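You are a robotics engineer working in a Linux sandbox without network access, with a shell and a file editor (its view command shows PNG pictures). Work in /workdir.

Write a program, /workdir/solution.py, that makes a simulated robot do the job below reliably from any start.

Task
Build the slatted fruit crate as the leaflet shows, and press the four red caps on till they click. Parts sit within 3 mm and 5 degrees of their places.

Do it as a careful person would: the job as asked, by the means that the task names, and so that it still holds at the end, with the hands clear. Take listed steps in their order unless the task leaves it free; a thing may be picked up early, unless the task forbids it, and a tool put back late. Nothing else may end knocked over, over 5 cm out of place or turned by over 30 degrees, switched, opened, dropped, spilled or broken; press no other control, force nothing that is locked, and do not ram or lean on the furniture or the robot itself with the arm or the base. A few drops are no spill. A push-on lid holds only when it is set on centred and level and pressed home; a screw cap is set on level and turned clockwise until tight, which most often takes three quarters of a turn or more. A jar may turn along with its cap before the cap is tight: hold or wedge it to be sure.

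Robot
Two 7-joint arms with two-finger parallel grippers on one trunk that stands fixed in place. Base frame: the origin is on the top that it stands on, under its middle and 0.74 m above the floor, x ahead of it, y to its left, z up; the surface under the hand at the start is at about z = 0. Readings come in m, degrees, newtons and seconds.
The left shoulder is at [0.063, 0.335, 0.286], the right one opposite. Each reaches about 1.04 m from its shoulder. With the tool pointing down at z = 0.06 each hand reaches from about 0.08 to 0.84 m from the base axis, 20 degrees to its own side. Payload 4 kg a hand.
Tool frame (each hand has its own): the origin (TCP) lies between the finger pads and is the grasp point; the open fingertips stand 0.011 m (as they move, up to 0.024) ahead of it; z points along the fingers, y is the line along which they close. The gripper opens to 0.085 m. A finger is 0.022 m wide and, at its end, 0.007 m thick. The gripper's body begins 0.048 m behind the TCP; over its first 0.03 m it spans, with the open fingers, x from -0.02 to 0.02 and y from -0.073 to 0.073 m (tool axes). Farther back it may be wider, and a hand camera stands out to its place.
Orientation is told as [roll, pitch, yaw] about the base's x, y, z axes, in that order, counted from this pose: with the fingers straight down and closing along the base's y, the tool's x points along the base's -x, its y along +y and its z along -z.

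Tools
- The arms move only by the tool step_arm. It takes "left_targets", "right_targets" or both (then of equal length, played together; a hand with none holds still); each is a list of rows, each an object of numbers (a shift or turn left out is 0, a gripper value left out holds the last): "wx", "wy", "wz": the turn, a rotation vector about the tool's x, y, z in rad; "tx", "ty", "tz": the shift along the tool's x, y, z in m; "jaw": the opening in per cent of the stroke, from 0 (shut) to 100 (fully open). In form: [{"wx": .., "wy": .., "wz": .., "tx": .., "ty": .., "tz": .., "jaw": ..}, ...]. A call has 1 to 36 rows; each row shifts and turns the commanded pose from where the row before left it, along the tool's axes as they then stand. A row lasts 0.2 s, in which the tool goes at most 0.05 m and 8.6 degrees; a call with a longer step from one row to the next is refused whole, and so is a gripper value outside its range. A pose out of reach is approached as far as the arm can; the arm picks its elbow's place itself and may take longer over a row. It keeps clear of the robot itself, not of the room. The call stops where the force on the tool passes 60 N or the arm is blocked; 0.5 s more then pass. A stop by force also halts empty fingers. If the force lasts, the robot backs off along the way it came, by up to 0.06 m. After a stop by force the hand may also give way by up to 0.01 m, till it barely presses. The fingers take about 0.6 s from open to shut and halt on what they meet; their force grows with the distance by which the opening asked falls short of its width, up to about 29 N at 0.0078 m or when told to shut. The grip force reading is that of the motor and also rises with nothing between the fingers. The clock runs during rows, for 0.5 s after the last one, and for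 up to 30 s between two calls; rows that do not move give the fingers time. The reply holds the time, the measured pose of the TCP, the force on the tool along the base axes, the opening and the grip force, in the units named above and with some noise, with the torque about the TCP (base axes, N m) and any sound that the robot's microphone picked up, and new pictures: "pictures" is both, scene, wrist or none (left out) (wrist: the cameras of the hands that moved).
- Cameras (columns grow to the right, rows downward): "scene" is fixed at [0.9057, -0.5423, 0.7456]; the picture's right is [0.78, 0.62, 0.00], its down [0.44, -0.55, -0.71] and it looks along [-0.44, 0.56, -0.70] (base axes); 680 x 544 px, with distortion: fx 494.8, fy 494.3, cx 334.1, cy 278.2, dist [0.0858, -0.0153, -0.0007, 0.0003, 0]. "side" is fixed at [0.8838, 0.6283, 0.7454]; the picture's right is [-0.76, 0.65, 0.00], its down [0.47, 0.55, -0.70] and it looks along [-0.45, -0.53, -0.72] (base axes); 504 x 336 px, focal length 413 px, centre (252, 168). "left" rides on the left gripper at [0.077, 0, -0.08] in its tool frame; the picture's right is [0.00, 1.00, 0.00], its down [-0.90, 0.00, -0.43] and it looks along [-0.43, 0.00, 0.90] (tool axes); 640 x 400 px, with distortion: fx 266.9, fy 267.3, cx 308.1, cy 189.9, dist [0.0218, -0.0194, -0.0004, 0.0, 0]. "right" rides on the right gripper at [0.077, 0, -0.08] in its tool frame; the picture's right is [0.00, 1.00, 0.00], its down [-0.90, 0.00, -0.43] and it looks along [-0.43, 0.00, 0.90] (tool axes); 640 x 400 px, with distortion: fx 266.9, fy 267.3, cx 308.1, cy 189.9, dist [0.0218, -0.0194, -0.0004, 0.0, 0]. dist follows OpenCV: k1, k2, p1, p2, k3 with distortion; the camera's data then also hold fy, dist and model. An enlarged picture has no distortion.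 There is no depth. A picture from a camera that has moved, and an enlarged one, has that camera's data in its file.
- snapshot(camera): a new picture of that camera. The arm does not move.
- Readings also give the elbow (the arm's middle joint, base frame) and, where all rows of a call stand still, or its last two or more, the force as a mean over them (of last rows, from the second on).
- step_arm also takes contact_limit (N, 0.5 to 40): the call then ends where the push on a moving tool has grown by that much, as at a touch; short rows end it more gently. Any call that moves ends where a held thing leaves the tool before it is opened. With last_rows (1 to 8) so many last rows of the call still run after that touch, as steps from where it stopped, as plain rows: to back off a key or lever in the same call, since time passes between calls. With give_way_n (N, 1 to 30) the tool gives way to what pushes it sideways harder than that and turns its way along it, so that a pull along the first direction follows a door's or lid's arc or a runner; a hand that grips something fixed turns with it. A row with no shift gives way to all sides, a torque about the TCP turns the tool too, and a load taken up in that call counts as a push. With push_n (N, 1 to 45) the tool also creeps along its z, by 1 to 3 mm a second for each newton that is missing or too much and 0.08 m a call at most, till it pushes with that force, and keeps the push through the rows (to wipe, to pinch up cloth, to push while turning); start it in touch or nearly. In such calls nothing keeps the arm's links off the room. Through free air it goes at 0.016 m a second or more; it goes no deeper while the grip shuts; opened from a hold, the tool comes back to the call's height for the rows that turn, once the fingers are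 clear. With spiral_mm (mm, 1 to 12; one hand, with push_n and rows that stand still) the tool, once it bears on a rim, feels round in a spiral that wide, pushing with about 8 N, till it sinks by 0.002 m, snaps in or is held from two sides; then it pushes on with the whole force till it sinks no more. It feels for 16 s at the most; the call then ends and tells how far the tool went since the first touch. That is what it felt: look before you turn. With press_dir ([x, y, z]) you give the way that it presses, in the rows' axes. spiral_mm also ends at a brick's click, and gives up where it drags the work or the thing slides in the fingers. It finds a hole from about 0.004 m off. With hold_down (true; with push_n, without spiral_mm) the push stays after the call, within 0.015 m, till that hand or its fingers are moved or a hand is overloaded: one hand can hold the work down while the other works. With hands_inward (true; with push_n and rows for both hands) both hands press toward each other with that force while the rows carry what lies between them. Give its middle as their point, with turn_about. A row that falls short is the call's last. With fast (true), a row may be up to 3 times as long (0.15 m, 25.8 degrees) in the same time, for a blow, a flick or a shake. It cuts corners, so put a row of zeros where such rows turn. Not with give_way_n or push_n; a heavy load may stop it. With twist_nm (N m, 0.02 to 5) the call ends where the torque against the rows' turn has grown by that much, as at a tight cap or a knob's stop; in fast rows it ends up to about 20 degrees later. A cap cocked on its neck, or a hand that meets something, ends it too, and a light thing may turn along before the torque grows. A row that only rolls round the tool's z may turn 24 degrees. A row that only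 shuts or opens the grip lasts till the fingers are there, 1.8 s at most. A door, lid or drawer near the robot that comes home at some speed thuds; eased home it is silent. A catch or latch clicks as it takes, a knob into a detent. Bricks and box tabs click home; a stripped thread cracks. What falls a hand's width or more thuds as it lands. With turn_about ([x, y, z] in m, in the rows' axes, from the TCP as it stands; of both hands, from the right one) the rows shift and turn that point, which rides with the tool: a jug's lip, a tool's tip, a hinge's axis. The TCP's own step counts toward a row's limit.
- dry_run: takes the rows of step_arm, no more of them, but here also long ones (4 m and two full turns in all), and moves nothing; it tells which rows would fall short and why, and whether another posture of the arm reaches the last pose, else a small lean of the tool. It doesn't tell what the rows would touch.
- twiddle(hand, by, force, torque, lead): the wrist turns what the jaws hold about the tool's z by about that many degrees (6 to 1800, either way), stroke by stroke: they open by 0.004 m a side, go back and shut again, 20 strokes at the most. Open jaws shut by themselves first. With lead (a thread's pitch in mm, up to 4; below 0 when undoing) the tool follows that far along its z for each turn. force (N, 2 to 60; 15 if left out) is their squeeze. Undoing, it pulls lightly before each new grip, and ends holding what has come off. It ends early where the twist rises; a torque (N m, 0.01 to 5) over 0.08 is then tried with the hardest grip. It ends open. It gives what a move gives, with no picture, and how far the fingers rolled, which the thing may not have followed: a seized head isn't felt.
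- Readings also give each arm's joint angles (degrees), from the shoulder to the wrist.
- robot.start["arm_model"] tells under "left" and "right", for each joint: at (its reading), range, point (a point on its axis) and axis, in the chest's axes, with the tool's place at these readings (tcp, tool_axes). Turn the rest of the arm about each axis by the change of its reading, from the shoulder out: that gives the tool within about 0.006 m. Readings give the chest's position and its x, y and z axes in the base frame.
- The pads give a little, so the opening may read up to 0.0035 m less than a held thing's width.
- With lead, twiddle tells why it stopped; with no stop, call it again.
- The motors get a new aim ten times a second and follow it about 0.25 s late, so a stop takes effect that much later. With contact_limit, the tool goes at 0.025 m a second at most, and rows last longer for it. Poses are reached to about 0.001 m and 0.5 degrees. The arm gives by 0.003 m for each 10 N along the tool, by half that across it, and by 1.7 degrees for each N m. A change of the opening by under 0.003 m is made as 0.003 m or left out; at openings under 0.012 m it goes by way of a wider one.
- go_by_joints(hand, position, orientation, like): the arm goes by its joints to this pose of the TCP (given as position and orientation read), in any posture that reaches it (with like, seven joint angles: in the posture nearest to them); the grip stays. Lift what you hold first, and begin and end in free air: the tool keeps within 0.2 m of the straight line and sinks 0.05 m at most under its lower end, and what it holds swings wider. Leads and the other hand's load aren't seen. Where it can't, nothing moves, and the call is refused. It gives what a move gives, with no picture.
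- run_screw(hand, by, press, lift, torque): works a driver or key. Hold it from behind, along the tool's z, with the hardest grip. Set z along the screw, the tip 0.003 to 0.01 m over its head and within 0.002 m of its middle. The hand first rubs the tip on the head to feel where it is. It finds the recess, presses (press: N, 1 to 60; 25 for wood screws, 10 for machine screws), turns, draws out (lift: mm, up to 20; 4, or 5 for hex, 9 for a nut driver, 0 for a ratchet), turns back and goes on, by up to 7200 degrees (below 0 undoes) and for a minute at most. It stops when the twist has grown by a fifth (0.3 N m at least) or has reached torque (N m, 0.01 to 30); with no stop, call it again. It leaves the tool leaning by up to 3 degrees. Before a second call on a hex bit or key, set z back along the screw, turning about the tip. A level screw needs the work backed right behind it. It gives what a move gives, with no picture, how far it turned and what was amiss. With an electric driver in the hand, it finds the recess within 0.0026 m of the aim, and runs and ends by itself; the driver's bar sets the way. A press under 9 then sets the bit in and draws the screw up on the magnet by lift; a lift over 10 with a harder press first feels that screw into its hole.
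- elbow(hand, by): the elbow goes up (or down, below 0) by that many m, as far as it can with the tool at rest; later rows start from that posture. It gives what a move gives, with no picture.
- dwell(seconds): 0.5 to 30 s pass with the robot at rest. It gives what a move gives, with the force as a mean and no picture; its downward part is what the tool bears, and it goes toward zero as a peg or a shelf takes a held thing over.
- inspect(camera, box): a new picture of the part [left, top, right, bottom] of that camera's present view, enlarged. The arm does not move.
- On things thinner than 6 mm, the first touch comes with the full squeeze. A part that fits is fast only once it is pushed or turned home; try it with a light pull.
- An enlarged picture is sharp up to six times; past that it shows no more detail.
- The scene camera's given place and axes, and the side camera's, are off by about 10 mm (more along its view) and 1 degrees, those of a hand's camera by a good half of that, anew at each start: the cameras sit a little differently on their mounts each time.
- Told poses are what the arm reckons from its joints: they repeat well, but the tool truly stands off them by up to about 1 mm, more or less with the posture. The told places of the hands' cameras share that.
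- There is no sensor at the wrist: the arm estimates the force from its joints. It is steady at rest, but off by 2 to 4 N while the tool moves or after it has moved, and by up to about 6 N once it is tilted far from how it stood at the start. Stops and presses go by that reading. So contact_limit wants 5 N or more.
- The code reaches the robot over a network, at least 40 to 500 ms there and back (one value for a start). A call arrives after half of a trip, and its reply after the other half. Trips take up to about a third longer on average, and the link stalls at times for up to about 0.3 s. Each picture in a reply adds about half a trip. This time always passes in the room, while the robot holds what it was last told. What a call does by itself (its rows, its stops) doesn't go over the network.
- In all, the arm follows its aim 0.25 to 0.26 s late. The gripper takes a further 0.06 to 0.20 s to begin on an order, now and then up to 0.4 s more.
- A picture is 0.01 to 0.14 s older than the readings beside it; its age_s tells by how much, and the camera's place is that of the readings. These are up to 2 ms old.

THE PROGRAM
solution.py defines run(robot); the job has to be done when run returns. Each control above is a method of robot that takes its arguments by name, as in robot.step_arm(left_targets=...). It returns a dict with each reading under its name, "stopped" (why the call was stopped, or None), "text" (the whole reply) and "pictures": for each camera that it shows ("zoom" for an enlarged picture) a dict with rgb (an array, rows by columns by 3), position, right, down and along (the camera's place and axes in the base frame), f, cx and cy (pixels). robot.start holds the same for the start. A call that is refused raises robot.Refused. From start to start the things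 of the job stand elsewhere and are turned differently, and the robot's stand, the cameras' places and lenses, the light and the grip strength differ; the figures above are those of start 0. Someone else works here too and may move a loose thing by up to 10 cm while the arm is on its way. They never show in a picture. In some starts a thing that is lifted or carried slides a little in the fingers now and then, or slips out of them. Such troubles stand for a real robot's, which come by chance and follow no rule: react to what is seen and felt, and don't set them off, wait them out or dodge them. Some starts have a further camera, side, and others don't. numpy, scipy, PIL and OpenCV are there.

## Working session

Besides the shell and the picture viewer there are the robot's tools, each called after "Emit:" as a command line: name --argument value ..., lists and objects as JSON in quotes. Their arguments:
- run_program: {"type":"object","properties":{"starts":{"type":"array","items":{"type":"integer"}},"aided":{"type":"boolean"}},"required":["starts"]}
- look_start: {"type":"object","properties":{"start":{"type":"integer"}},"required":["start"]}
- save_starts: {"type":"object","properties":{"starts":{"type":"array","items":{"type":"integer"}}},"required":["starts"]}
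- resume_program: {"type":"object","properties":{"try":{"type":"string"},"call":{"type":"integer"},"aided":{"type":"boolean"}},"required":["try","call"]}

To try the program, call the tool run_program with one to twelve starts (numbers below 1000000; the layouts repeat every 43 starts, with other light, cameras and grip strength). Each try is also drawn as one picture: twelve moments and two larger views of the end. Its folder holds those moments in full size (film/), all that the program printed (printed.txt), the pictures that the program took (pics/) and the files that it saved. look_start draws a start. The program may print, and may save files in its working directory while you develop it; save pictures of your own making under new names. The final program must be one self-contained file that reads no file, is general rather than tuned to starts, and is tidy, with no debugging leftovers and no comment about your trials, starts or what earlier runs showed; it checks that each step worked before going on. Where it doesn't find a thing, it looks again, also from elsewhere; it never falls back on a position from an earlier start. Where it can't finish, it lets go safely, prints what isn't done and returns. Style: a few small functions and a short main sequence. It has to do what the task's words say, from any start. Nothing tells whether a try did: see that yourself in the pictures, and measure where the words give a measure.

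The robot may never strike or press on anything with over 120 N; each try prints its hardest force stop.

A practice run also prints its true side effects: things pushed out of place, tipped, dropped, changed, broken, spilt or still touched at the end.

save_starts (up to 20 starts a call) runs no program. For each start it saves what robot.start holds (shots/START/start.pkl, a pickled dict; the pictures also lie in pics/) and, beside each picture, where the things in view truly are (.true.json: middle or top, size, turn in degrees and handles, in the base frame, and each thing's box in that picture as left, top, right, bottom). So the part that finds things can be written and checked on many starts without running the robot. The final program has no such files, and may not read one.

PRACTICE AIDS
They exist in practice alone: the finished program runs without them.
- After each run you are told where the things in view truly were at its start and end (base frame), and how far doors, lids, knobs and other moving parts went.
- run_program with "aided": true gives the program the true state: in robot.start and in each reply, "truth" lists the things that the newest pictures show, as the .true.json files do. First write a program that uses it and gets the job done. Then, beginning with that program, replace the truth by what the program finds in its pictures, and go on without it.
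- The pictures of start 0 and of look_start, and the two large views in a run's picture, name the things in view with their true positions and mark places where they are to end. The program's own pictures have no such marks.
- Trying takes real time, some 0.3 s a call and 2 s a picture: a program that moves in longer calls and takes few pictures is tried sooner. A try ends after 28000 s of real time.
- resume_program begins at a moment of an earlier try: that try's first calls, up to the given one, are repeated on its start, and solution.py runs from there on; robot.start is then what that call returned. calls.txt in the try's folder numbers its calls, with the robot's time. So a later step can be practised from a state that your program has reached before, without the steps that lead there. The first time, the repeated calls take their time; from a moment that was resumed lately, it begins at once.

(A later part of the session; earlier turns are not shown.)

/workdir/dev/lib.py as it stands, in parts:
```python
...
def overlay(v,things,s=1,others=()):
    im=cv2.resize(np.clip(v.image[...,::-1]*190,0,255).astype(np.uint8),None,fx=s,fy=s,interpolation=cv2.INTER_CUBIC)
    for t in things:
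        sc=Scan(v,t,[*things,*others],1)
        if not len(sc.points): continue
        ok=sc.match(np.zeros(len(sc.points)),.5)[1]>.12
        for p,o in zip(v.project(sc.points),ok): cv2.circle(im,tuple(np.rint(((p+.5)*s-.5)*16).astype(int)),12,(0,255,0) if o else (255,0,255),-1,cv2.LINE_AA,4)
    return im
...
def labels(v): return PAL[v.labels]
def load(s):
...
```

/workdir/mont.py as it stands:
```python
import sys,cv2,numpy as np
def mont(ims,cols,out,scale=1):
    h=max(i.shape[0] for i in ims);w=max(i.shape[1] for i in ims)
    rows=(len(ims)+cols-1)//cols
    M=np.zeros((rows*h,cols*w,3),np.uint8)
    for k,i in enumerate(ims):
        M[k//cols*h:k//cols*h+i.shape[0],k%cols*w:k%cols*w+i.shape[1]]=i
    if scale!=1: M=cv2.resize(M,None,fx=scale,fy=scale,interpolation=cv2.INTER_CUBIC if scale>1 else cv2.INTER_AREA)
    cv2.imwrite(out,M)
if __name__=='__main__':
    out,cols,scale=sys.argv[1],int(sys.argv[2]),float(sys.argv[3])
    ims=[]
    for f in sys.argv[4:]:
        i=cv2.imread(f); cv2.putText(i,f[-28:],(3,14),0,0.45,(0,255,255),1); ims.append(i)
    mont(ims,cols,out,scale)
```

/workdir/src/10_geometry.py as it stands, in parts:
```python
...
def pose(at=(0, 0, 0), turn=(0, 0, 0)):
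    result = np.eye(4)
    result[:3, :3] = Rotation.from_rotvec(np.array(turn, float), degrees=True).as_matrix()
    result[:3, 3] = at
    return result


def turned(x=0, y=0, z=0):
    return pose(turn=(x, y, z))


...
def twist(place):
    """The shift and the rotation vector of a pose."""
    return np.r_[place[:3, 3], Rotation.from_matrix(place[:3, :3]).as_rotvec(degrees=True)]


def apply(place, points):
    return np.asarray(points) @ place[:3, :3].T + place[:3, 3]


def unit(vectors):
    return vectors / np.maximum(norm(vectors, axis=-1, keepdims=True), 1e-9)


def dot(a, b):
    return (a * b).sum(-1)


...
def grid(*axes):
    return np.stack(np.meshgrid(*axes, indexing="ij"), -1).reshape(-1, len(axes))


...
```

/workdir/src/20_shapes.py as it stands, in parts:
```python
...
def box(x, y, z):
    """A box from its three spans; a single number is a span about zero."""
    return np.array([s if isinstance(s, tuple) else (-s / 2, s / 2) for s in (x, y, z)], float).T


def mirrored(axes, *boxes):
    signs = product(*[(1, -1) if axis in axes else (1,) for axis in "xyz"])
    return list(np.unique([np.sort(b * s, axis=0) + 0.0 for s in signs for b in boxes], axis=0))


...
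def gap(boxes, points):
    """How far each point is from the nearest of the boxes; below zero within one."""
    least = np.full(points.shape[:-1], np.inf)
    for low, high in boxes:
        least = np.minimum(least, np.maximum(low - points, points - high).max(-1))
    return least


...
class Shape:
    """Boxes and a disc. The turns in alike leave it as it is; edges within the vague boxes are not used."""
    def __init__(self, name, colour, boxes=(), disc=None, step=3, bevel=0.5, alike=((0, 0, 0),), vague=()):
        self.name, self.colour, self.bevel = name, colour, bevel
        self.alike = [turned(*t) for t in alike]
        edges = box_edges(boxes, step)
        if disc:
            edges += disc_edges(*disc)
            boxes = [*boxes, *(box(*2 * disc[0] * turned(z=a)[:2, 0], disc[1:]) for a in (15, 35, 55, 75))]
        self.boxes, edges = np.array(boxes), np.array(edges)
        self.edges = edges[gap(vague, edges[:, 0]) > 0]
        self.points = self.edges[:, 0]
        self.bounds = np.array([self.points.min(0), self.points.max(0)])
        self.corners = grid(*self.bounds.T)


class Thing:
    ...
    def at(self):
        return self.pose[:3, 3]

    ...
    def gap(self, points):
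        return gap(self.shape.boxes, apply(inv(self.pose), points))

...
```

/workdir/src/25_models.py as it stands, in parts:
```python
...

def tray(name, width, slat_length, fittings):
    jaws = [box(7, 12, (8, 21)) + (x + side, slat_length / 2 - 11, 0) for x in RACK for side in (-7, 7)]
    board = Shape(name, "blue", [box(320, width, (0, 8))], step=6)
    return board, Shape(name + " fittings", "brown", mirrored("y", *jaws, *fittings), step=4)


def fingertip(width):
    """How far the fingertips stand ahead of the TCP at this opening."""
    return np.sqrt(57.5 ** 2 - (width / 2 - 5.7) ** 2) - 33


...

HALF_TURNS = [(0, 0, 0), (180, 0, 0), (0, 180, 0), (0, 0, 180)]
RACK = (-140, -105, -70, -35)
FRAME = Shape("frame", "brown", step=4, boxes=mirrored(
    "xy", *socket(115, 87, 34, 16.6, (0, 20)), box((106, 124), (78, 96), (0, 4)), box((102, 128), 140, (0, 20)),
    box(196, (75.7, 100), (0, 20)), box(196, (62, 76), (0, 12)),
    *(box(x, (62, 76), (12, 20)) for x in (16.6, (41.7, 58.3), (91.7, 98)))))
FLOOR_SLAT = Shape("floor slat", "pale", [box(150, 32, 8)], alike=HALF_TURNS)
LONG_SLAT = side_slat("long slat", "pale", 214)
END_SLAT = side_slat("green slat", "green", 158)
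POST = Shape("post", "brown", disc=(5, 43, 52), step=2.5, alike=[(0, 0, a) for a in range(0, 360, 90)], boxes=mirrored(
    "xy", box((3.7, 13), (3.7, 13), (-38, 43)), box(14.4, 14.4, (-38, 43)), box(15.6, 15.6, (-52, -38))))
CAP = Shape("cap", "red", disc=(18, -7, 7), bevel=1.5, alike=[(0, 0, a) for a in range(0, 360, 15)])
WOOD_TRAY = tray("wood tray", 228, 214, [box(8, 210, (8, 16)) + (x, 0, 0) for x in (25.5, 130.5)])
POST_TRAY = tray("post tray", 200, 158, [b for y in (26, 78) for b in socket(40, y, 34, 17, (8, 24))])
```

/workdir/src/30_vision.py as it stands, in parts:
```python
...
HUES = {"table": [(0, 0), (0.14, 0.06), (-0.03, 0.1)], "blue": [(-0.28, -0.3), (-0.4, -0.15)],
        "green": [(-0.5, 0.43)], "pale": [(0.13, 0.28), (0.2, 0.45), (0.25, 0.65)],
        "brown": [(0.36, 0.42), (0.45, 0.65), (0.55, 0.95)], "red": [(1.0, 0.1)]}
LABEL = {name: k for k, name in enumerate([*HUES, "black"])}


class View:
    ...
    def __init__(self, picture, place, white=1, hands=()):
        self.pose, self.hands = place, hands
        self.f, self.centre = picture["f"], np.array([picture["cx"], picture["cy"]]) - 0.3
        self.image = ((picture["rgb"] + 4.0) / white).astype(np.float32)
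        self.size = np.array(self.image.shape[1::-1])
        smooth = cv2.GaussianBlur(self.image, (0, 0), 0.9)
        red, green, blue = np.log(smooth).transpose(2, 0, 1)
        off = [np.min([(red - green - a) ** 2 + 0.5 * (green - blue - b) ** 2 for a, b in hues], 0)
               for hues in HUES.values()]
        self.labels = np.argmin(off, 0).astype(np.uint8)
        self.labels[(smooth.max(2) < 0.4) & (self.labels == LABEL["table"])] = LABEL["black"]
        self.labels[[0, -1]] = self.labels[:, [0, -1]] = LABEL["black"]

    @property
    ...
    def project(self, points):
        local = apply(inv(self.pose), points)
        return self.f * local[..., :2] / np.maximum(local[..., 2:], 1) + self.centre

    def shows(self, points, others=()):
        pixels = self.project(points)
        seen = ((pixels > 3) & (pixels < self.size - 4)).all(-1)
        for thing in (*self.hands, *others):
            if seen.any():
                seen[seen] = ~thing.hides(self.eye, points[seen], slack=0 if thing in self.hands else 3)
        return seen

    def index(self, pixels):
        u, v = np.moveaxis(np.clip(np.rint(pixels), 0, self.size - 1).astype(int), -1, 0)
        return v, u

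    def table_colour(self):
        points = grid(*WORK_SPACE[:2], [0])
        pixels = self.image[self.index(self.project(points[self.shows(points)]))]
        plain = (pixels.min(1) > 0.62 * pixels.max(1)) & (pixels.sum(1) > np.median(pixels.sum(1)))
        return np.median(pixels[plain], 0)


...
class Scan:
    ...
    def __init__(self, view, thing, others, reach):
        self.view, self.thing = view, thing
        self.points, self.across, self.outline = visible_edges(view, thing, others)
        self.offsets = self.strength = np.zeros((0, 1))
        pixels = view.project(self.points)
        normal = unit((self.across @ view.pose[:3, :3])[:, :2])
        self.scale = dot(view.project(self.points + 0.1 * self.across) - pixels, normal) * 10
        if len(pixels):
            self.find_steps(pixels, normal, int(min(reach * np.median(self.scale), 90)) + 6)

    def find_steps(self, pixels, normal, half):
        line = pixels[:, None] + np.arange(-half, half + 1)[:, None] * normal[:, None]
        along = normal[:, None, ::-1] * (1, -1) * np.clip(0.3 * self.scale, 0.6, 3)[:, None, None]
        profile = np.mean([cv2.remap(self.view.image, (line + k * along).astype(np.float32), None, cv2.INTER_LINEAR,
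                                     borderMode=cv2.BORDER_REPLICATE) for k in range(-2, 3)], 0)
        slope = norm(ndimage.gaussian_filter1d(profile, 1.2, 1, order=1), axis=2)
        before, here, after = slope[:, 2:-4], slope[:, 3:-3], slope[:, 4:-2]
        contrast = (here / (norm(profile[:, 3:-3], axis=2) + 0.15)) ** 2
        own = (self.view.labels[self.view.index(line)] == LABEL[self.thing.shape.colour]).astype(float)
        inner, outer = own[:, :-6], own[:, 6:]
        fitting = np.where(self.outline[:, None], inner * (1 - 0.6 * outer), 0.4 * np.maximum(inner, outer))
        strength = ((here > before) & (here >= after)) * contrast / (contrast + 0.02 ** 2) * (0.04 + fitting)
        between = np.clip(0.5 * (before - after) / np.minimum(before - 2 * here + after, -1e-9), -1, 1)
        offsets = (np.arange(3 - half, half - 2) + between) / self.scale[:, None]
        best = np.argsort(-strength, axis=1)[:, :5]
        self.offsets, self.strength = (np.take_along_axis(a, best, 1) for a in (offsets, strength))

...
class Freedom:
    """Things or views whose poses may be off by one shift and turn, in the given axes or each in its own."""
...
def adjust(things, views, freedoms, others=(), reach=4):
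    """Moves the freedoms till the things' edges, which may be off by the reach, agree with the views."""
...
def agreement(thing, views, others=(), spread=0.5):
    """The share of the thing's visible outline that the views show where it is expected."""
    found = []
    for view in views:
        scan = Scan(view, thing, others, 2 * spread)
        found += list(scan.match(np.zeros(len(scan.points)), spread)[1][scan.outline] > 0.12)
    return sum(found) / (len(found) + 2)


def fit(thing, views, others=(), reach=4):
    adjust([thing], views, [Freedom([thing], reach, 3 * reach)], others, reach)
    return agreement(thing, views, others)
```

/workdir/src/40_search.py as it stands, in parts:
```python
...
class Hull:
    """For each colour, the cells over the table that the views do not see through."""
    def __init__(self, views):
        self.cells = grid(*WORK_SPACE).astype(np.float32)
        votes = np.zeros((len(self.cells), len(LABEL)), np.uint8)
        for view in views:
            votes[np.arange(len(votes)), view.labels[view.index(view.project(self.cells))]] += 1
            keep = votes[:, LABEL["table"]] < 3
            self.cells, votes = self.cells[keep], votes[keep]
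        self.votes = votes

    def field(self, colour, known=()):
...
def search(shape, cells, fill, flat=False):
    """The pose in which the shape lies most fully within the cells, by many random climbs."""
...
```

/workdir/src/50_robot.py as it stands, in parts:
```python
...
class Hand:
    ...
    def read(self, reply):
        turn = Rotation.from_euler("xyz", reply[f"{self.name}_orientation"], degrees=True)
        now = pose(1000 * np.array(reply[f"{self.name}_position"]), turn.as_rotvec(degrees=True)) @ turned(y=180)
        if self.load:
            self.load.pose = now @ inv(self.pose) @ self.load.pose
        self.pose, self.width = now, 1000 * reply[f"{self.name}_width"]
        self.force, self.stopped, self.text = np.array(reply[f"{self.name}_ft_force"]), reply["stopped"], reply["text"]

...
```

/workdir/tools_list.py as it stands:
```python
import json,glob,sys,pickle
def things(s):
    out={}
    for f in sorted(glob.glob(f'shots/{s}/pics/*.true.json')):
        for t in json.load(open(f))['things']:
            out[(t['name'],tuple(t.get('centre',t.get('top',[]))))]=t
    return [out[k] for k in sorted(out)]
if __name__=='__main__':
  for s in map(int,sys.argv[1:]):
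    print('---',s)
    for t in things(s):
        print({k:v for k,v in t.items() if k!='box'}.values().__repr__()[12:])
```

```bash
cd /workdir && python3 - <<'E'
s=open('src/30_vision.py').read()
s=s.replace('''    def table_colour(self):''','''    def labels_past_hands(self):
        pixels = grid(*(np.arange(2, n, 4) for n in self.size))
        far = apply(self.pose, 1500 * np.c_[(pixels - self.centre) / self.f, np.ones(len(pixels))])
        hidden = np.zeros_like(self.labels)
        hidden[self.index(pixels)] = ~self.shows(far)
        return np.where(cv2.dilate(hidden, np.ones((7, 7))), LABEL["black"], self.labels)

    def table_colour(self):''')
s=s.replace('''        self.labels[[0, -1]] = self.labels[:, [0, -1]] = LABEL["black"]\n''','')
s=s.replace('''own = (self.view.labels[self.view.index(line)] == LABEL[self.thing.shape.colour]).astype(float)''',
'''own = LIKENESS[LABEL[self.thing.shape.colour], self.view.labels[self.view.index(line)]]''')
s=s.replace('''enumerate([*HUES, "black"])}\n''','''enumerate([*HUES, "black"])}
LIKENESS = np.array([[1 if a == b else 0.4 * ({a, b} == {"pale", "brown"}) for a in LABEL] for b in LABEL])\n''')
open('src/30_vision.py','w').write(s)
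s=open('src/40_search.py').read()
s=s.replace('view.labels[view.index','view.labels_past_hands()[view.index')
open('src/40_search.py','w').write(s)
s=open('src/25_models.py').read()
s=s.replace('" fittings", "brown"','" fittings", "pale"')
open('src/25_models.py','w').write(s)
E
cat > dev/t3.py <<'E'
exec(open('/workdir/dev/lib.py').read())
E={}
for s in map(int,sys.argv[1:]):
    V=load(s); f=list([t for t in true_things(s) if 'frame' in t['name']][0].values())
    for cam in('right','left'):
        ref=None
        for tags in('ABC','AC','A','BC'):
            views=[v for v in V if v.cam==cam and v.tag in tags]
            for v in views: v.pose=v.told
            t=time.time(); fr=Thing(FRAME,search(FRAME,*Hull(views).field('brown'),flat=True)[0]); p0=fr.at.copy()
            for reach in(14,2): adjust([fr],views,[Freedom(views,6,1),Freedom([fr],(9,9,.5),(.1,.1,5))],reach=reach)
            e=twist(inv(views[0].told)@views[0].pose)
            if ref is None: ref=e;E[s,cam]=inv(views[0].told)@views[0].pose,fr.pose
            print(s,cam[0],tags.ljust(3),e-ref*(e is not ref),'fr',fr.at-1000*np.array([*f[1][:2],0]),'agr %.2f'%agreement(fr,views),'%.1fs'%(time.time()-t))
pickle.dump(E,open('/workdir/dev/E.pkl','wb'))
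E
python3 dev/t3.py 14 1 3 7 8 13 16 23 29 > v/t3.txt; head -24 v/t3.txt; grep ABC v/t3.txt | tail -12
```

```text
14 r ABC [-1.16  0.94  8.41 -0.43 -0.08  0.2 ] fr [ 0.7  -0.74 -0.3 ] agr 0.92 4.7s
14 r AC  [ 0.4   0.04 -0.28 -0.01 -0.05  0.02] fr [ 0.91 -0.92  0.05] agr 0.91 3.9s
14 r A   [-0.04  0.36  0.01  0.04  0.04  0.  ] fr [ 0.82 -0.77  0.05] agr 0.90 2.7s
14 r BC  [-0.14 -0.14  0.01  0.    0.01 -0.02] fr [ 0.63 -0.74 -0.5 ] agr 0.93 3.3s
14 l ABC [ 0.38  0.66 -2.07  0.01 -0.39  0.42] fr [-0.02  0.49  0.21] agr 0.94 3.9s
14 l AC  [-0.05  0.03  0.15  0.01  0.   -0.01] fr [ 0.03  0.5  -0.02] agr 0.93 2.7s
14 l A   [-0.11 -0.28  0.21 -0.05  0.02 -0.12] fr [ 0.03  0.61 -0.02] agr 0.94 2.0s
14 l BC  [-0.02 -0.03  0.06  0.01  0.    0.01] fr [-0.05  0.5   0.13] agr 0.94 3.3s
1 r ABC [-1.78  2.04  1.87 -0.2   0.42  0.01] fr [0.81 0.17 0.28] agr 0.89 5.1s
1 r AC  [ 0.19  0.28  0.21  0.06 -0.04  0.02] fr [ 0.93  0.23 -0.  ] agr 0.91 3.8s
1 r A   [0.   0.05 0.18 0.02 0.   0.15] fr [0.88 0.06 0.01] agr 0.90 2.6s
1 r BC  [ 0.09  0.    0.08  0.01 -0.02 -0.03] fr [0.72 0.15 0.24] agr 0.89 4.6s
1 l ABC [-0.96 -5.22 -6.09 -0.57  0.89 -0.45] fr [-3.98  4.81 -0.27] agr 0.56 5.0s
1 l AC  [ 4.2   3.63  2.09 -0.05  0.04 -0.01] fr [ 0.62  0.64 -0.04] agr 0.92 3.8s
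1 l A   [-3.32 -2.47 -0.63 -0.08  0.14 -0.17] fr [ 7.27  7.63 -0.02] agr 0.60 2.5s
1 l BC  [ 4.2   3.32  1.93 -0.08  0.05  0.02] fr [ 0.51  0.38 -0.03] agr 0.92 3.7s
3 r ABC [-1.87  3.27 -5.92 -0.34  0.21  0.02] fr [-0.86  0.61  0.2 ] agr 0.86 5.6s
3 r AC  [-0.41 -0.34  0.31 -0.04  0.05 -0.04] fr [-0.92  0.7  -0.03] agr 0.83 4.9s
3 r A   [ 0.19 -0.36  0.12 -0.03 -0.05  0.11] fr [-0.75  0.44 -0.05] agr 0.88 2.8s
3 r BC  [ 0.05  0.17 -0.18 -0.02  0.01  0.  ] fr [-0.92  0.66  0.52] agr 0.84 4.0s
3 l ABC [-2.75 -2.25 14.25 -0.23  1.08  0.11] fr [-0.31  0.99 -0.43] agr 0.94 5.2s
3 l AC  [-0.5  -0.07 -0.4  -0.04  0.06 -0.03] fr [-0.24  1.02  0.09] agr 0.94 3.5s
3 l A   [ 0.64  0.23 -0.45  0.03 -0.12  0.3 ] fr [0.01 0.61 0.09] agr 0.95 2.3s
3 l BC  [ 0.17  0.22 -0.21 -0.01 -0.02  0.  ] fr [-0.43  1.03 -0.1 ] agr 0.93 3.7s
7 r ABC [ 2.18 -1.78  8.75 -0.17  0.43  0.16] fr [ 0.5  -0.84  0.1 ] agr 0.95 5.0s
7 l ABC [-6.42 -2.25  6.26 -0.95  0.21 -0.49] fr [0.53 0.25 1.15] agr 0.97 4.8s
8 r ABC [-3.16  1.71 -2.97 -0.08  0.45  0.03] fr [-4.34  2.29 -0.01] agr 0.24 4.9s
8 l ABC [-4.95 -0.63 -3.07 -0.47 -0.22 -0.14] fr [ 6.76  5.48 -0.43] agr 0.57 4.9s
13 r ABC [-5.87 -1.51 -3.   -0.19  0.51 -0.28] fr [0.06 0.33 0.07] agr 0.95 4.7s
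13 l ABC [ -1.01   1.36 -12.83  -0.18  -0.37   0.34] fr [ 0.32 -1.29 -0.57] agr 0.93 5.0s
16 r ABC [-5.4  -4.94 -4.07 -0.16  0.23 -0.75] fr [-0.43 -0.16 -0.29] agr 0.94 5.0s
16 l ABC [ 0.63 -2.61  2.81 -0.33  0.03 -0.11] fr [-8.88 -1.1   0.08] agr 0.23 4.3s
23 r ABC [ 2.12  1.    1.18  0.11 -0.19 -0.31] fr [-0.7  -0.55 -0.45] agr 0.92 4.5s
23 l ABC [ 0.94  1.82 -4.95 -0.1  -0.31  0.31] fr [-0.27  0.17 -0.85] agr 0.87 4.2s
29 r ABC [ 1.69 -1.67  0.49 -0.45 -0.49  0.25] fr [0.41 0.03 0.1 ] agr 0.91 4.6s
29 l ABC [ 4.31 -0.92 -6.23 -0.07 -0.54  0.13] fr [ 8.08 -0.46 -0.32] agr 0.36 4.9s
```

```bash
cd /workdir && python3 - <<'E'
s=open('src/30_vision.py').read()
if 'inside' not in s:
    s=s.replace('''self.find_steps(pixels, normal, int(min(reach * np.median(self.scale), 90)) + 6)

    def find_steps(self, pixels, normal, half):
''','''self.find_steps(pixels, normal, reach)

    def find_steps(self, pixels, normal, reach):
        half, inside = int(min(reach * np.median(self.scale), 90)) + 6, min(0.4, 1 / reach)
''')
    s=s.replace('inner * (1 - 0.6 * outer), 0.4 * np.maximum(inner, outer))','inner * (1 - (1 - inside) * outer), inside * np.maximum(inner, outer))')
    s=s.replace('(0.04 + fitting)','(inside / 10 + fitting)')
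    open('src/30_vision.py','w').write(s)
s=open('dev/t3.py').read()
s=s.replace("for reach in(14,2)","for reach in(25,8,2)").replace("('ABC','AC','A','BC')","('ABC','AC','BC')")
open('dev/t3.py','w').write(s)
E
python3 dev/t3.py 14 1 3 7 8 13 16 23 29 > v/t3.txt; grep ABC v/t3.txt; grep -v ABC v/t3.txt | awk '{printf "%s ", $(NF-1)}'
```

```text
14 r ABC [-1.17  0.9   8.48 -0.43 -0.07  0.2 ] fr [ 0.71 -0.74 -0.38] agr 0.92 4.3s
14 l ABC [ 0.37  0.68 -2.11  0.01 -0.39  0.42] fr [-0.02  0.5   0.26] agr 0.94 4.5s
1 r ABC [-1.78  2.09  1.81 -0.2   0.42  0.01] fr [0.8  0.17 0.34] agr 0.89 4.8s
1 l ABC [ 3.24 -1.7  -4.33 -0.65  0.93 -0.44] fr [0.55 0.49 0.25] agr 0.93 4.7s
3 r ABC [-1.87  3.31 -5.97 -0.33  0.21  0.02] fr [-0.86  0.61  0.26] agr 0.86 5.1s
3 l ABC [-2.74 -2.31 14.33 -0.23  1.08  0.11] fr [-0.3   0.99 -0.52] agr 0.94 4.9s
7 r ABC [ 2.17 -1.78  8.74 -0.17  0.43  0.16] fr [ 0.5  -0.84  0.11] agr 0.95 4.7s
7 l ABC [-6.42 -2.12  6.09 -0.95  0.21 -0.49] fr [0.52 0.26 1.36] agr 0.97 4.9s
8 r ABC [-4.37  4.87 -8.58  0.14  0.05  0.07] fr [-0.12 -0.1   0.02] agr 0.91 4.5s
8 l ABC [ 1.16  5.43 -0.42 -0.49 -0.19 -0.14] fr [ 0.15 -0.79  0.16] agr 0.91 4.7s
13 r ABC [-5.87 -1.49 -3.02 -0.19  0.51 -0.28] fr [0.06 0.33 0.09] agr 0.95 4.6s
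13 l ABC [ -1.     1.36 -12.84  -0.18  -0.37   0.34] fr [ 0.32 -1.29 -0.56] agr 0.93 4.6s
16 r ABC [-5.39 -4.98 -4.02 -0.16  0.23 -0.75] fr [-0.42 -0.16 -0.34] agr 0.94 4.6s
16 l ABC [ 0.44 -3.68  9.88 -0.36 -0.1  -0.14] fr [-0.18 -0.32  0.56] agr 0.96 4.4s
23 r ABC [ 2.11  0.94  1.25  0.11 -0.19 -0.31] fr [-0.7  -0.55 -0.54] agr 0.92 4.3s
23 l ABC [ 0.97  1.72 -4.83 -0.1  -0.31  0.31] fr [-0.27  0.17 -1.02] agr 0.86 4.4s
29 r ABC [ 1.69 -1.66  0.47 -0.44 -0.49  0.25] fr [0.41 0.03 0.12] agr 0.91 4.4s
29 l ABC [  9.55   3.61 -14.12   0.01   0.01   0.03] fr [0.44 0.69 0.3 ] agr 0.90 4.2s
0.91 0.93 0.93 0.94 0.91 0.89 0.92 0.91 0.83 0.84 0.94 0.93 0.95 0.95 0.96 0.97 0.89 0.90 0.89 0.89 0.94 0.94 0.91 0.91 0.95 0.93 0.96 0.96 0.92 0.92 0.81 0.82 0.91 0.92 0.87 0.88 
```

```bash
cd /workdir && grep -q 'def find_tray' src/40_search.py || cat >> src/40_search.py <<'E'
def flat_freedom(things, shift):
    return Freedom(things, (shift, shift, 0.5), (0.1, 0.1, shift / 2), things[0].pose)


def find_tray(shapes, hull, views, known):
    place, _ = search(shapes[0], *hull.field("blue", known), flat=True)
    tries = [[Thing(shape, place @ turned(z=yaw)) for shape in shapes] for yaw in (0, 180)]
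    for things in tries:
        adjust(things[:1], views, [flat_freedom(things, 10)], known, reach=15)
    return max(tries, key=lambda things: agreement(things[1], views, known))


def find_parts(shape, wanted, hull, views, known):
    """Up to so many parts of the shape that are not among the known things."""
    (cells, fill), found = hull.field(shape.colour, known), []
    for _ in range(wanted + 4):
        if len(found) == wanted or (fill > 0.3).sum() < 20:
            break
        place, _ = search(shape, cells, fill)
        tries = [Thing(shape, place @ turn) for turn in LOOK_ALIKE.get(shape, [pose()])]
        score, part = max(((fit(t, views, known + found, reach=8), t) for t in tries), key=lambda pair: pair[0])
        log(shape.name, round(_, 2), round(score, 2), place[:3, 3], part.at, part.pose[:3, 2])
        found += [part] * (score > 0.45)
        fill = fill * (gap([shape.bounds], apply(inv(part.pose if part in found else place), cells)) > 4)
    return found


E
grep -q LOOK_ALIKE src/25_models.py || sed -i 's/^WOOD_TRAY = /LOOK_ALIKE = {POST: [turned(x=flip) @ turned(z=spin) for flip in (0, 180) for spin in (0, 30, 60)]}\nWOOD_TRAY = /' src/25_models.py
sed -i 's/found += \[part\] \* (score > 0.45)/found += [part] * bool(score > 0.45)/' src/40_search.py
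cat > dev/t4.py <<'E'
exec(open('/workdir/dev/lib.py').read())
E=pickle.load(open('/workdir/dev/E.pkl','rb')); log=print if len(sys.argv)==2 else lambda *a:0
for s in map(int,sys.argv[1:]):
    views=[v for v in load(s) if v.tag in 'ABC']
    for v in views: v.pose=v.told@E[s,v.cam][0]
    t=time.time(); hull=Hull(views); known=[Thing(FRAME,E[s,'left'][1])]
    for sh in(WOOD_TRAY,POST_TRAY): known+=find_tray(sh,hull,views,known)
    for sh in(LONG_SLAT,FLOOR_SLAT,END_SLAT,CAP,POST): known+=find_parts(sh,4,hull,views,known)
    for k in known[5:]: fit(k,views,known)
    print(s,len(known),'%.0fs'%(time.time()-t),' '.join('%s%.2f'%(k.shape.name[0],agreement(k,views,known)) for k in known))
    mont([overlay(v,known) for v in views if v.tag=='C'],3,'/workdir/v/a.png')
    pickle.dump([(k.shape.name,k.pose) for k in known],open(f'/workdir/dev/known{s}.pkl','wb'))
E
python3 dev/t4.py 8
```

```text
long slat 0.72 0.36 [540.06 537.58  57.55] [537.99 532.61  59.48] [-0.82 -0.55 -0.12]
long slat 0.67 0.32 [ 492.7  -301.96   29.3 ] [ 490.26 -303.6    29.63] [0.97 0.01 0.23]
long slat 0.66 0.49 [575.15 493.17  72.14] [567.02 493.39  66.52] [ 0.83  0.4  -0.39]
long slat 0.65 0.46 [606.63 545.53  88.33] [608.73 541.17  88.72] [ 0.89 -0.45 -0.08]
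long slat 0.64 0.84 [ 440.2  -321.47   34.31] [ 439.98 -325.     28.83] [ 0.02 -0.   -1.  ]
long slat 0.65 0.35 [ 615.51 -271.43   21.45] [ 612.96 -269.62   22.66] [-0.06  0.97  0.24]
long slat 0.65 0.4 [608.37 563.34  17.7 ] [611.44 563.29  13.23] [-0.27 -0.93  0.26]
long slat 0.59 0.37 [581.31 544.14  55.95] [578.44 541.06  56.53] [-0.9  -0.26  0.35]
floor slat 0.79 0.53 [556.98 581.03   8.99] [555.22 577.41   5.33] [0.1  0.35 0.93]
floor slat 0.77 0.6 [554.45 568.48  29.43] [555.72 569.51  30.86] [ 0.01 -0.26 -0.97]
floor slat 0.77 0.56 [ 491.22 -310.43   35.35] [ 489.4  -307.87   41.04] [-0.14  0.01 -0.99]
floor slat 0.74 0.52 [559.27 619.67   8.7 ] [558.45 619.03   1.81] [ 0.02 -0.04  1.  ]
green slat 0.62 0.3 [493.54 229.92  28.81] [489.98 229.98  30.57] [-1.    0.01 -0.05]
green slat 0.49 0.36 [490.62 231.05  39.45] [489.48 229.73  42.82] [ 0.99  0.02 -0.15]
green slat 0.46 0.64 [406.08 239.86  28.89] [404.78 229.36  27.74] [-0.02 -0.   -1.  ]
green slat 0.48 0.6 [441.34 255.13  28.29] [440.42 255.31  29.53] [ 0.02  0.05 -1.  ]
green slat 0.4 0.81 [476.25 242.36  32.42] [474.79 229.43  28.6 ] [ 0. -0.  1.]
green slat 0.32 0.76 [508.25 238.09  33.2 ] [508.74 229.44  28.57] [-0.08 -0.    1.  ]
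cap 0.69 0.83 [630.92 151.91  16.28] [631.56 151.26  14.56] [0.01 0.02 1.  ]
cap 0.65 0.94 [696.62 180.49  16.64] [695.8  181.18  14.62] [ 0.01 -0.    1.  ]
cap 0.55 0.77 [665.16 255.93  15.85] [664.87 255.38  14.28] [-0.01  0.    1.  ]
cap 0.54 0.73 [650.45 332.46  14.91] [650.98 332.11  13.33] [-0.    0.46  0.89]
post 0.81 0.39 [547.35  82.66  19.15] [548.77  83.19  22.3 ] [-0.85  0.52 -0.06]
post 0.74 0.85 [584.19 202.84  70.39] [584.8  202.97  62.23] [0. 0. 1.]
post 0.73 0.43 [429.11 -15.19  29.19] [427.85 -16.1   31.34] [-0.03 -1.    0.01]
post 0.72 0.79 [523.8  271.09  48.59] [523.15 270.45  50.45] [-0.78  0.2   0.59]
post 0.7 0.73 [583.52 304.64  70.41] [584.63 307.68  62.11] [ 0.   -0.01  1.  ]
post 0.69 0.64 [671.19 611.64  32.18] [672.11 611.48  32.53] [ 0.27  0.92 -0.29]
8 24 44s f0.91 w0.67 w0.41 p0.82 p0.57 l0.49 l0.53 l0.84 f0.54 f0.62 f0.56 f0.52 g0.64 g0.60 g0.85 g0.89 c0.88 c0.94 c0.92 c0.97 p0.85 p0.79 p0.73 p0.65
```

```bash
cd /workdir && python3 - <<'E'
s=open('src/30_vision.py').read()
if 'labels_past_hands' in s:
    a=s.index('    def labels_past_hands'); b=s.index('    def table_colour')
    s=s[:a]+'''    def covered(self, things):
        """A mask of the pixels that the things fill."""
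        mask = np.zeros_like(self.labels)
        for thing in things:
            for corners in self.project(apply(thing.pose, thing.shape.box_corners)):
                cv2.fillConvexPoly(mask, cv2.convexHull(np.rint(corners).astype(np.int32)), 1)
        return cv2.dilate(mask, np.ones((5, 5))) > 0

'''+s[b:]
    s=s.replace('[scan.outline] > 0.12)','[scan.outline] > 0.2)')
    open('src/30_vision.py','w').write(s)
    s=open('src/20_shapes.py').read()
    s=s.replace("self.corners = grid(*self.bounds.T)","self.corners, self.box_corners = grid(*self.bounds.T), np.array([grid(*b.T) for b in self.boxes])")
    open('src/20_shapes.py','w').write(s)
s=open('src/25_models.py').read()
if 'Tray = ' not in s:
    a=s.index('def tray('); b=s.index('def fingertip')
    s=s[:a]+'''def tray(name, width, slat, fittings, slots=()):
    jaws = [box(7, 12, (8, 21)) + (x + side, slat.bounds[1, 0] - 11, 0) for x in RACK for side in (-7, 7)]
    return Tray(Shape(name, "blue", [box(320, width, (0, 8))], step=6),
                Shape(name + " fittings", "pale", mirrored("y", *jaws, *fittings), step=4),
                [*slots, *((slat, pose((x, 0, 28), (0, 0, 90))) for x in RACK)])


'''+s[b:]
    s=s.replace('HALF_TURNS = [','Tray = namedtuple("Tray", "board fittings slots")\nHALF_TURNS = [')
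    s=s.replace('''228, 214, [box(8, 210, (8, 16)) + (x, 0, 0) for x in (25.5, 130.5)])''','''228, LONG_SLAT, [box(8, 210, (8, 16)) + (x, 0, 0) for x in (25.5, 130.5)],
                 [(FLOOR_SLAT, pose((78, y, 20))) for y in (-81, -27, 27, 81)])''').replace('200, 158, [','200, END_SLAT, [')
    open('src/25_models.py','w').write(s)
E
cat > src/40_search.py <<'E'
# ---------------------------------------------------------------- finding things

CELL = 3
WORK_SPACE = np.arange(270, 830, CELL), np.arange(-690, 690, CELL), np.arange(1, 150, CELL)
ORIGIN = np.array([axis[0] for axis in WORK_SPACE])


class Hull:
    """The cells over the table that the views do not see through, and the colours in which they are seen."""

    def __init__(self, views):
        self.views, self.cells = views, grid(*WORK_SPACE).astype(np.float32)
        self.labels, through = [self.sure_labels(view) for view in views], np.zeros(len(self.cells))
        for view, labels in zip(views, self.labels):
            through += labels[view.index(view.project(self.cells))] == LABEL["table"]
            self.cells, through = self.cells[through < 2], through[through < 2]

    @staticmethod
    def sure_labels(view):
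        table = view.labels == LABEL["table"]
        unsure = view.covered(view.hands) | (table & ~ndimage.binary_erosion(table, np.ones((3, 3))))
        return np.where(np.pad(~unsure[1:-1, 1:-1], 1), view.labels, LABEL["black"])

    def field(self, colour, known=()):
        """For each cell, how far the views agree that it holds something of the colour that is not yet known."""
        own, seen, ground = np.zeros((3, len(self.cells)))
        for view, labels in zip(self.views, self.labels):
            index = view.index(view.project(self.cells))
            explained = view.covered([thing for thing in known if thing.shape.colour == colour])
            own += (labels[index] == LABEL[colour]) * np.where(explained[index], 0.2, 1)
            seen += labels[index] != LABEL["black"]
            ground += (labels[index] <= LABEL["blue"]) & (labels[index] != LABEL[colour])
        field = np.zeros([len(axis) for axis in WORK_SPACE], np.float32)
        field[tuple(np.rint((self.cells - ORIGIN) / CELL).astype(int).T)] = own / (seen + 1) * 0.4 ** ground
        return field


def seeds(shape, field, probes, flat, random, count=20000):
    """Random poses, most of them lying square, that have a point of the shape in a well filled cell."""
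    tilts = random.uniform(0, 360, (count, 2)) * (not flat)
    tilts[:count // 2] = tilts[:count // 2] // 90 * 90
    turns = Rotation.from_euler("xyz", np.c_[tilts, random.uniform(0, 360, count)], degrees=True).as_matrix()
    layers = field[:, :, :int(shape.bounds[1, 2] // CELL)] if flat else field
    cells = np.argwhere(layers >= 0.5 * layers.max()) * CELL + ORIGIN
    return (random.choice(cells, count) - dot(turns, random.choice(probes, (count, 1)))) * (1, 1, not flat), turns


def search(shape, field, flat=False):
    """The pose in which the shape lies most fully within the field, by many random climbs."""
    random, free = np.random.default_rng(int(field.sum())), np.array([[(1, 1, not flat)], [(not flat, not flat, 1)]])
    probes = random.permutation(shape.points - 2 * unit(shape.edges[:, 1] + shape.edges[:, 2]))[:80]
    arms = np.sqrt(dot(probes, probes)[:, None] - probes ** 2).max(0)

    def scores(at, turns):
        points = at[:, None] + probes @ turns.transpose(0, 2, 1)
        return ndimage.map_coordinates(field, np.moveaxis((points - ORIGIN) / CELL, -1, 0), order=1).mean(1)

    at, turns = seeds(shape, field, probes, flat, random)
    score = scores(at, turns)
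    for count, step in ((1500, 8), (300, 4), (60, 2), (10, 1)):
        at, turns, score = (a[np.argsort(-score)[:count]] for a in (at, turns, score))
        for _ in range(30):
            shift, turn = random.normal(0, step, (2, count, 3)) * random.integers(2, size=(2, count, 3)) * free
            tried = at + dot(turns, shift[:, None]), turns @ Rotation.from_rotvec(turn / arms).as_matrix()
            new = scores(*tried)
            better = new > score
            at[better], turns[better], score[better] = tried[0][better], tried[1][better], new[better]
    return pose(at[score.argmax()], Rotation.from_matrix(turns[score.argmax()]).as_rotvec(degrees=True))


def flat_freedom(things, shift):
    return Freedom(things, (shift, shift, 0.5), (0.1, 0.1, shift / 2), things[0].pose)


def find_tray(model, hull, known):
    """The tray's board and fittings, and the slats that are in their slots."""
    views, place = hull.views, search(model.board, hull.field("blue", known), flat=True)
    tries = [[Thing(shape, place @ turned(z=yaw)) for shape in model[:2]] for yaw in (0, 180)]
    for things in tries:
        adjust(things[:1], views, [flat_freedom(things, 10)], known, reach=20)
    things = max(tries, key=lambda things: agreement(things[1], views, known))
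    slats = [Thing(shape, things[0].pose @ slot) for shape, slot in model.slots]
    return things, [slat for slat in slats if fit(slat, views, known + things + slats) > SURE]


def find_part(shape, hull, known):
    """A part of the shape that is not among the known things, if there is one."""
    field = hull.field(shape.colour, known)
    clumps, _ = ndimage.label(field > 0.25)
    field[np.isin(clumps, clumps[:, :, -1]) & (clumps > 0)] = 0
    for _ in range(4):
        place = search(shape, field)
        tries = [Thing(shape, place @ turn) for turn in LOOK_ALIKE.get(shape, [pose()])]
        score, part = max(((fit(t, hull.views, known, reach=10), t) for t in tries), key=lambda pair: pair[0])
        log(shape.name, round(score, 2), place[:3, 3], part.at, part.pose[:3, 2])
        if fit(part, hull.views, known) > SURE:
            return part
        cells = np.argwhere(field > 0)
        field[tuple(cells[Thing(shape, place).gap(cells * CELL + ORIGIN) < 2].T)] *= 0.6
    return None


E
grep -q '^SURE' src/30_vision.py || sed -i 's/^LIKENESS = \(.*\)$/LIKENESS = \1\nSURE = 0.5  # A thing is taken to be there when this share of its outline is seen./' src/30_vision.py
python3 - <<'E'
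s=open('/workdir/dev/t4.py').read()
a=s.index("    for sh in(WOOD"); b=s.index("    print(s,len")
s=s[:a]+'''    for sh in(WOOD_TRAY,POST_TRAY): known+=sum(find_tray(sh,hull,known),[])
    for sh in(LONG_SLAT,FLOOR_SLAT,END_SLAT,CAP,POST):
        while sum(k.shape is sh for k in known)<4 and (p:=find_part(sh,hull,known)): known.append(p)
'''+s[b:]
open('/workdir/dev/t4.py','w').write(s)
E
python3 dev/t4.py 8
```

```text
cap 0.79 [628.81 149.44  17.16] [631.45 150.97  13.9 ] [-0.5  -0.68  0.54]
cap 0.94 [695.66 181.02  15.33] [695.81 181.22  14.6 ] [ 0.02 -0.    1.  ]
cap 0.77 [666.08 253.63  20.24] [664.63 255.47  14.55] [-0.02  0.02 -1.  ]
cap 0.73 [650.18 331.85  15.43] [651.01 332.1   13.33] [-0.   -0.46 -0.89]
post 0.73 [542.94 102.99  17.03] [542.15 102.42  13.14] [ 1.   -0.09 -0.  ]
post 0.6 [584.14 306.65  51.92] [584.57 307.74  53.  ] [-0.  0. -1.]
post 0.79 [584.34 204.43  60.66] [584.8  202.97  62.21] [0. 0. 1.]
post 0.75 [527.65 270.39  47.44] [523.15 270.44  50.45] [-0.78  0.2   0.59]
8 25 42s f0.90 w0.83 w0.50 f0.72 f0.74 f0.78 f0.77 l0.60 l0.81 l0.81 l0.88 p0.88 p0.56 g0.62 g0.78 g0.84 g0.89 c0.84 c0.94 c0.90 c0.97 p0.73 p0.61 p0.79 p0.75
```

```bash
cd /workdir && python3 - <<'E'
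import re
s=open('src/40_search.py').read()
if 'def recognise' not in s:
    a=s.index('        tries = [Thing(shape, place @ turn) for turn in LOOK'); b=s.index('        cells = np.argwhere(field > 0)')
    s=s[:a]+'''        part = Thing(shape, place)
        if recognise(part, hull.views, known) > SURE:
            return part
'''+s[b:]
    s=s.replace('def find_part(','''def recognise(part, views, known):
    """Fits the part, also in the poses that look much like its own, and tells how well it agrees."""
    known, best = [thing for thing in known if thing is not part], -1
    for change in (pose(), *LOOK_ALIKE[part.shape]):
        other = Thing(part.shape, part.pose @ change)
        if (score := fit(other, views, known, reach=10)) > best:
            best, part.pose = score, other.pose
    log("recognise", part.shape.name, round(best, 2), part.at, part.pose[:3, 2])
    return fit(part, views, known)


def find_part(''')
    open('src/40_search.py','w').write(s)
    s=open('src/25_models.py').read()
    s=re.sub(r'LOOK_ALIKE = .*\n','''LOOK_ALIKE = {POST: [turned(z=45), pose((0, 0, 10)), pose((0, 0, -10)), pose((0, 0, 3), (180, 0, 0))],
              CAP: [turned(x=60), turned(y=60)],
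              **dict.fromkeys((FLOOR_SLAT, LONG_SLAT, END_SLAT), [turned(x=60), pose((15, 0, 0)), pose((-15, 0, 0))])}
''',s)
    open('src/25_models.py','w').write(s)
s=open('dev/t4.py').read()
if 'true_things' not in s:
    s+='''    for t in true_things(s):
        c=1000*np.array(list(t.values())[1]); k=min(known[1:],key=lambda k:norm(k.at-c))
        if norm(k.at-c)>2 and 'frame' not in t['name']: print('   off',t['name'],c,k.shape.name,k.at-c,k.pose[:3,2])
    print('   ',[(k.at.round().tolist(),round(float(k.pose[2,2]),2)) for k in known if k.shape is CAP])
'''
    open('dev/t4.py','w').write(s)
E
export OMP_NUM_THREADS=1 OPENBLAS_NUM_THREADS=1; (python3 dev/t4.py 14 1 3 7 8 > v/1.txt 2>&1 &) ; python3 dev/t4.py 13 16 23 29 > v/2.txt 2>&1; sleep 45; cat v/1.txt v/2.txt
```

```text
13 18 92s f0.81 w0.55 w0.09 p0.50 p0.12 l0.73 f0.56 g0.71 g0.76 g0.73 g0.66 c0.81 c0.77 c0.86 c0.98 p0.84 p0.83 p0.75
   off corner post [470. 403.  13.] post [ 0.36 -0.57 -2.41] [ 0.08  1.   -0.01]
   off corner post [535. 204.  62.] cap [-33.81  49.74 -48.74] [ 0.04 -0.02 -1.  ]
   off floor slat [ 558. -244.   20.] post tray [-74.71 -70.91 -19.9 ] [-0. -0.  1.]
   off floor slat [ 560. -298.   20.] post tray [-76.71 -16.91 -19.9 ] [-0. -0.  1.]
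   off floor slat [ 563. -352.   20.] post tray [-79.71  37.09 -19.9 ] [-0. -0.  1.]
   off floor slat [ 565. -406.   20.] post tray [-81.71  91.09 -19.9 ] [-0. -0.  1.]
   off long side slat [ 344. -335.   28.] long slat [-1.01 -0.6  -4.92] [-0.03 -0.01 -1.  ]
   off long side slat [ 379. -334.   28.] long slat [-36.01  -1.6   -4.92] [-0.03 -0.01 -1.  ]
   off long side slat [ 414. -332.   28.] floor slat [30.9   5.41  3.3 ] [0.96 0.05 0.29]
   off long side slat [ 449. -330.   28.] floor slat [-4.1   3.41  3.3 ] [0.96 0.05 0.29]
    [([616.0, 148.0, 14.0], 1.0), ([501.0, 254.0, 13.0], -1.0), ([615.0, 204.0, 14.0], -0.81), ([631.0, 366.0, 6.0], 1.0)]
16 25 39s f0.94 w0.83 w0.54 f0.80 f0.81 f0.83 f0.86 l0.70 l0.82 l0.84 l0.89 p0.88 p0.58 g0.62 g0.71 g0.79 g0.78 c0.99 c0.91 c0.93 c0.82 p0.75 p0.72 p0.84 p0.89
   off corner post [585. 204.  62.] post [  0.1    0.19 -10.94] [-0.01  0.   -1.  ]
    [([665.0, 204.0, 15.0], 1.0), ([641.0, 138.0, 15.0], 1.0), ([665.0, 256.0, 15.0], -1.0), ([644.0, 312.0, 17.0], 0.85)]
23 14 35s f0.87 w0.70 w0.51 f0.79 f0.77 f0.78 f0.78 l0.58 l0.79 l0.74 l0.78 p0.34 p0.28 c0.99
   off corner post [528. 196.  13.] post tray [ 16.69 133.95 -13.18] [ 0. -0.  1.]
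   off corner post [534. 358.  44.] post tray [ 10.69 -28.05 -44.18] [ 0. -0.  1.]
   off green end slat [440. 330.  28.] post tray [104.69  -0.05 -28.18] [ 0. -0.  1.]
   off green end slat [475. 330.  28.] post tray [ 69.69  -0.05 -28.18] [ 0. -0.  1.]
   off green end slat [509. 330.  28.] post tray [ 35.69  -0.05 -28.18] [ 0. -0.  1.]
   off post cap [668. 300.  15.] post tray [-123.31   29.95  -15.18] [ 0. -0.  1.]
    [([712.0, 145.0, 5.0], 1.0)]
29 25 41s f0.89 w0.71 w0.47 f0.62 f0.66 f0.75 f0.81 l0.61 l0.74 l0.81 l0.83 p0.90 p0.66 g0.73 g0.88 g0.87 g0.85 c0.97 c0.97 c0.99 c0.92 p0.85 p0.83 p0.89 p0.78
    [([665.0, 255.0, 15.0], -1.0), ([699.0, 169.0, 11.0], -0.96), ([666.0, 307.0, 15.0], -1.0), ([649.0, 377.0, 15.0], 0.86)]
```

```bash
cd /workdir && sleep 20; grep -v '^   ' v/1.txt; grep 'off corner' v/1.txt; cat > dev/t2.py <<'E'
exec(open('/workdir/dev/lib.py').read())
sel=[v for s in sys.argv[1:] for v in [v for v in load(int(s)) if v.tag in 'C'][1::2]]
mont([f(v) for k in range(0,len(sel),3) for f in(lambda v:overlay(v,[]),labels) for v in sel[k:k+3]],3,'/workdir/v/a.png',0.8)
E
python3 dev/t2.py 13 23
```

```text
(no output)
```

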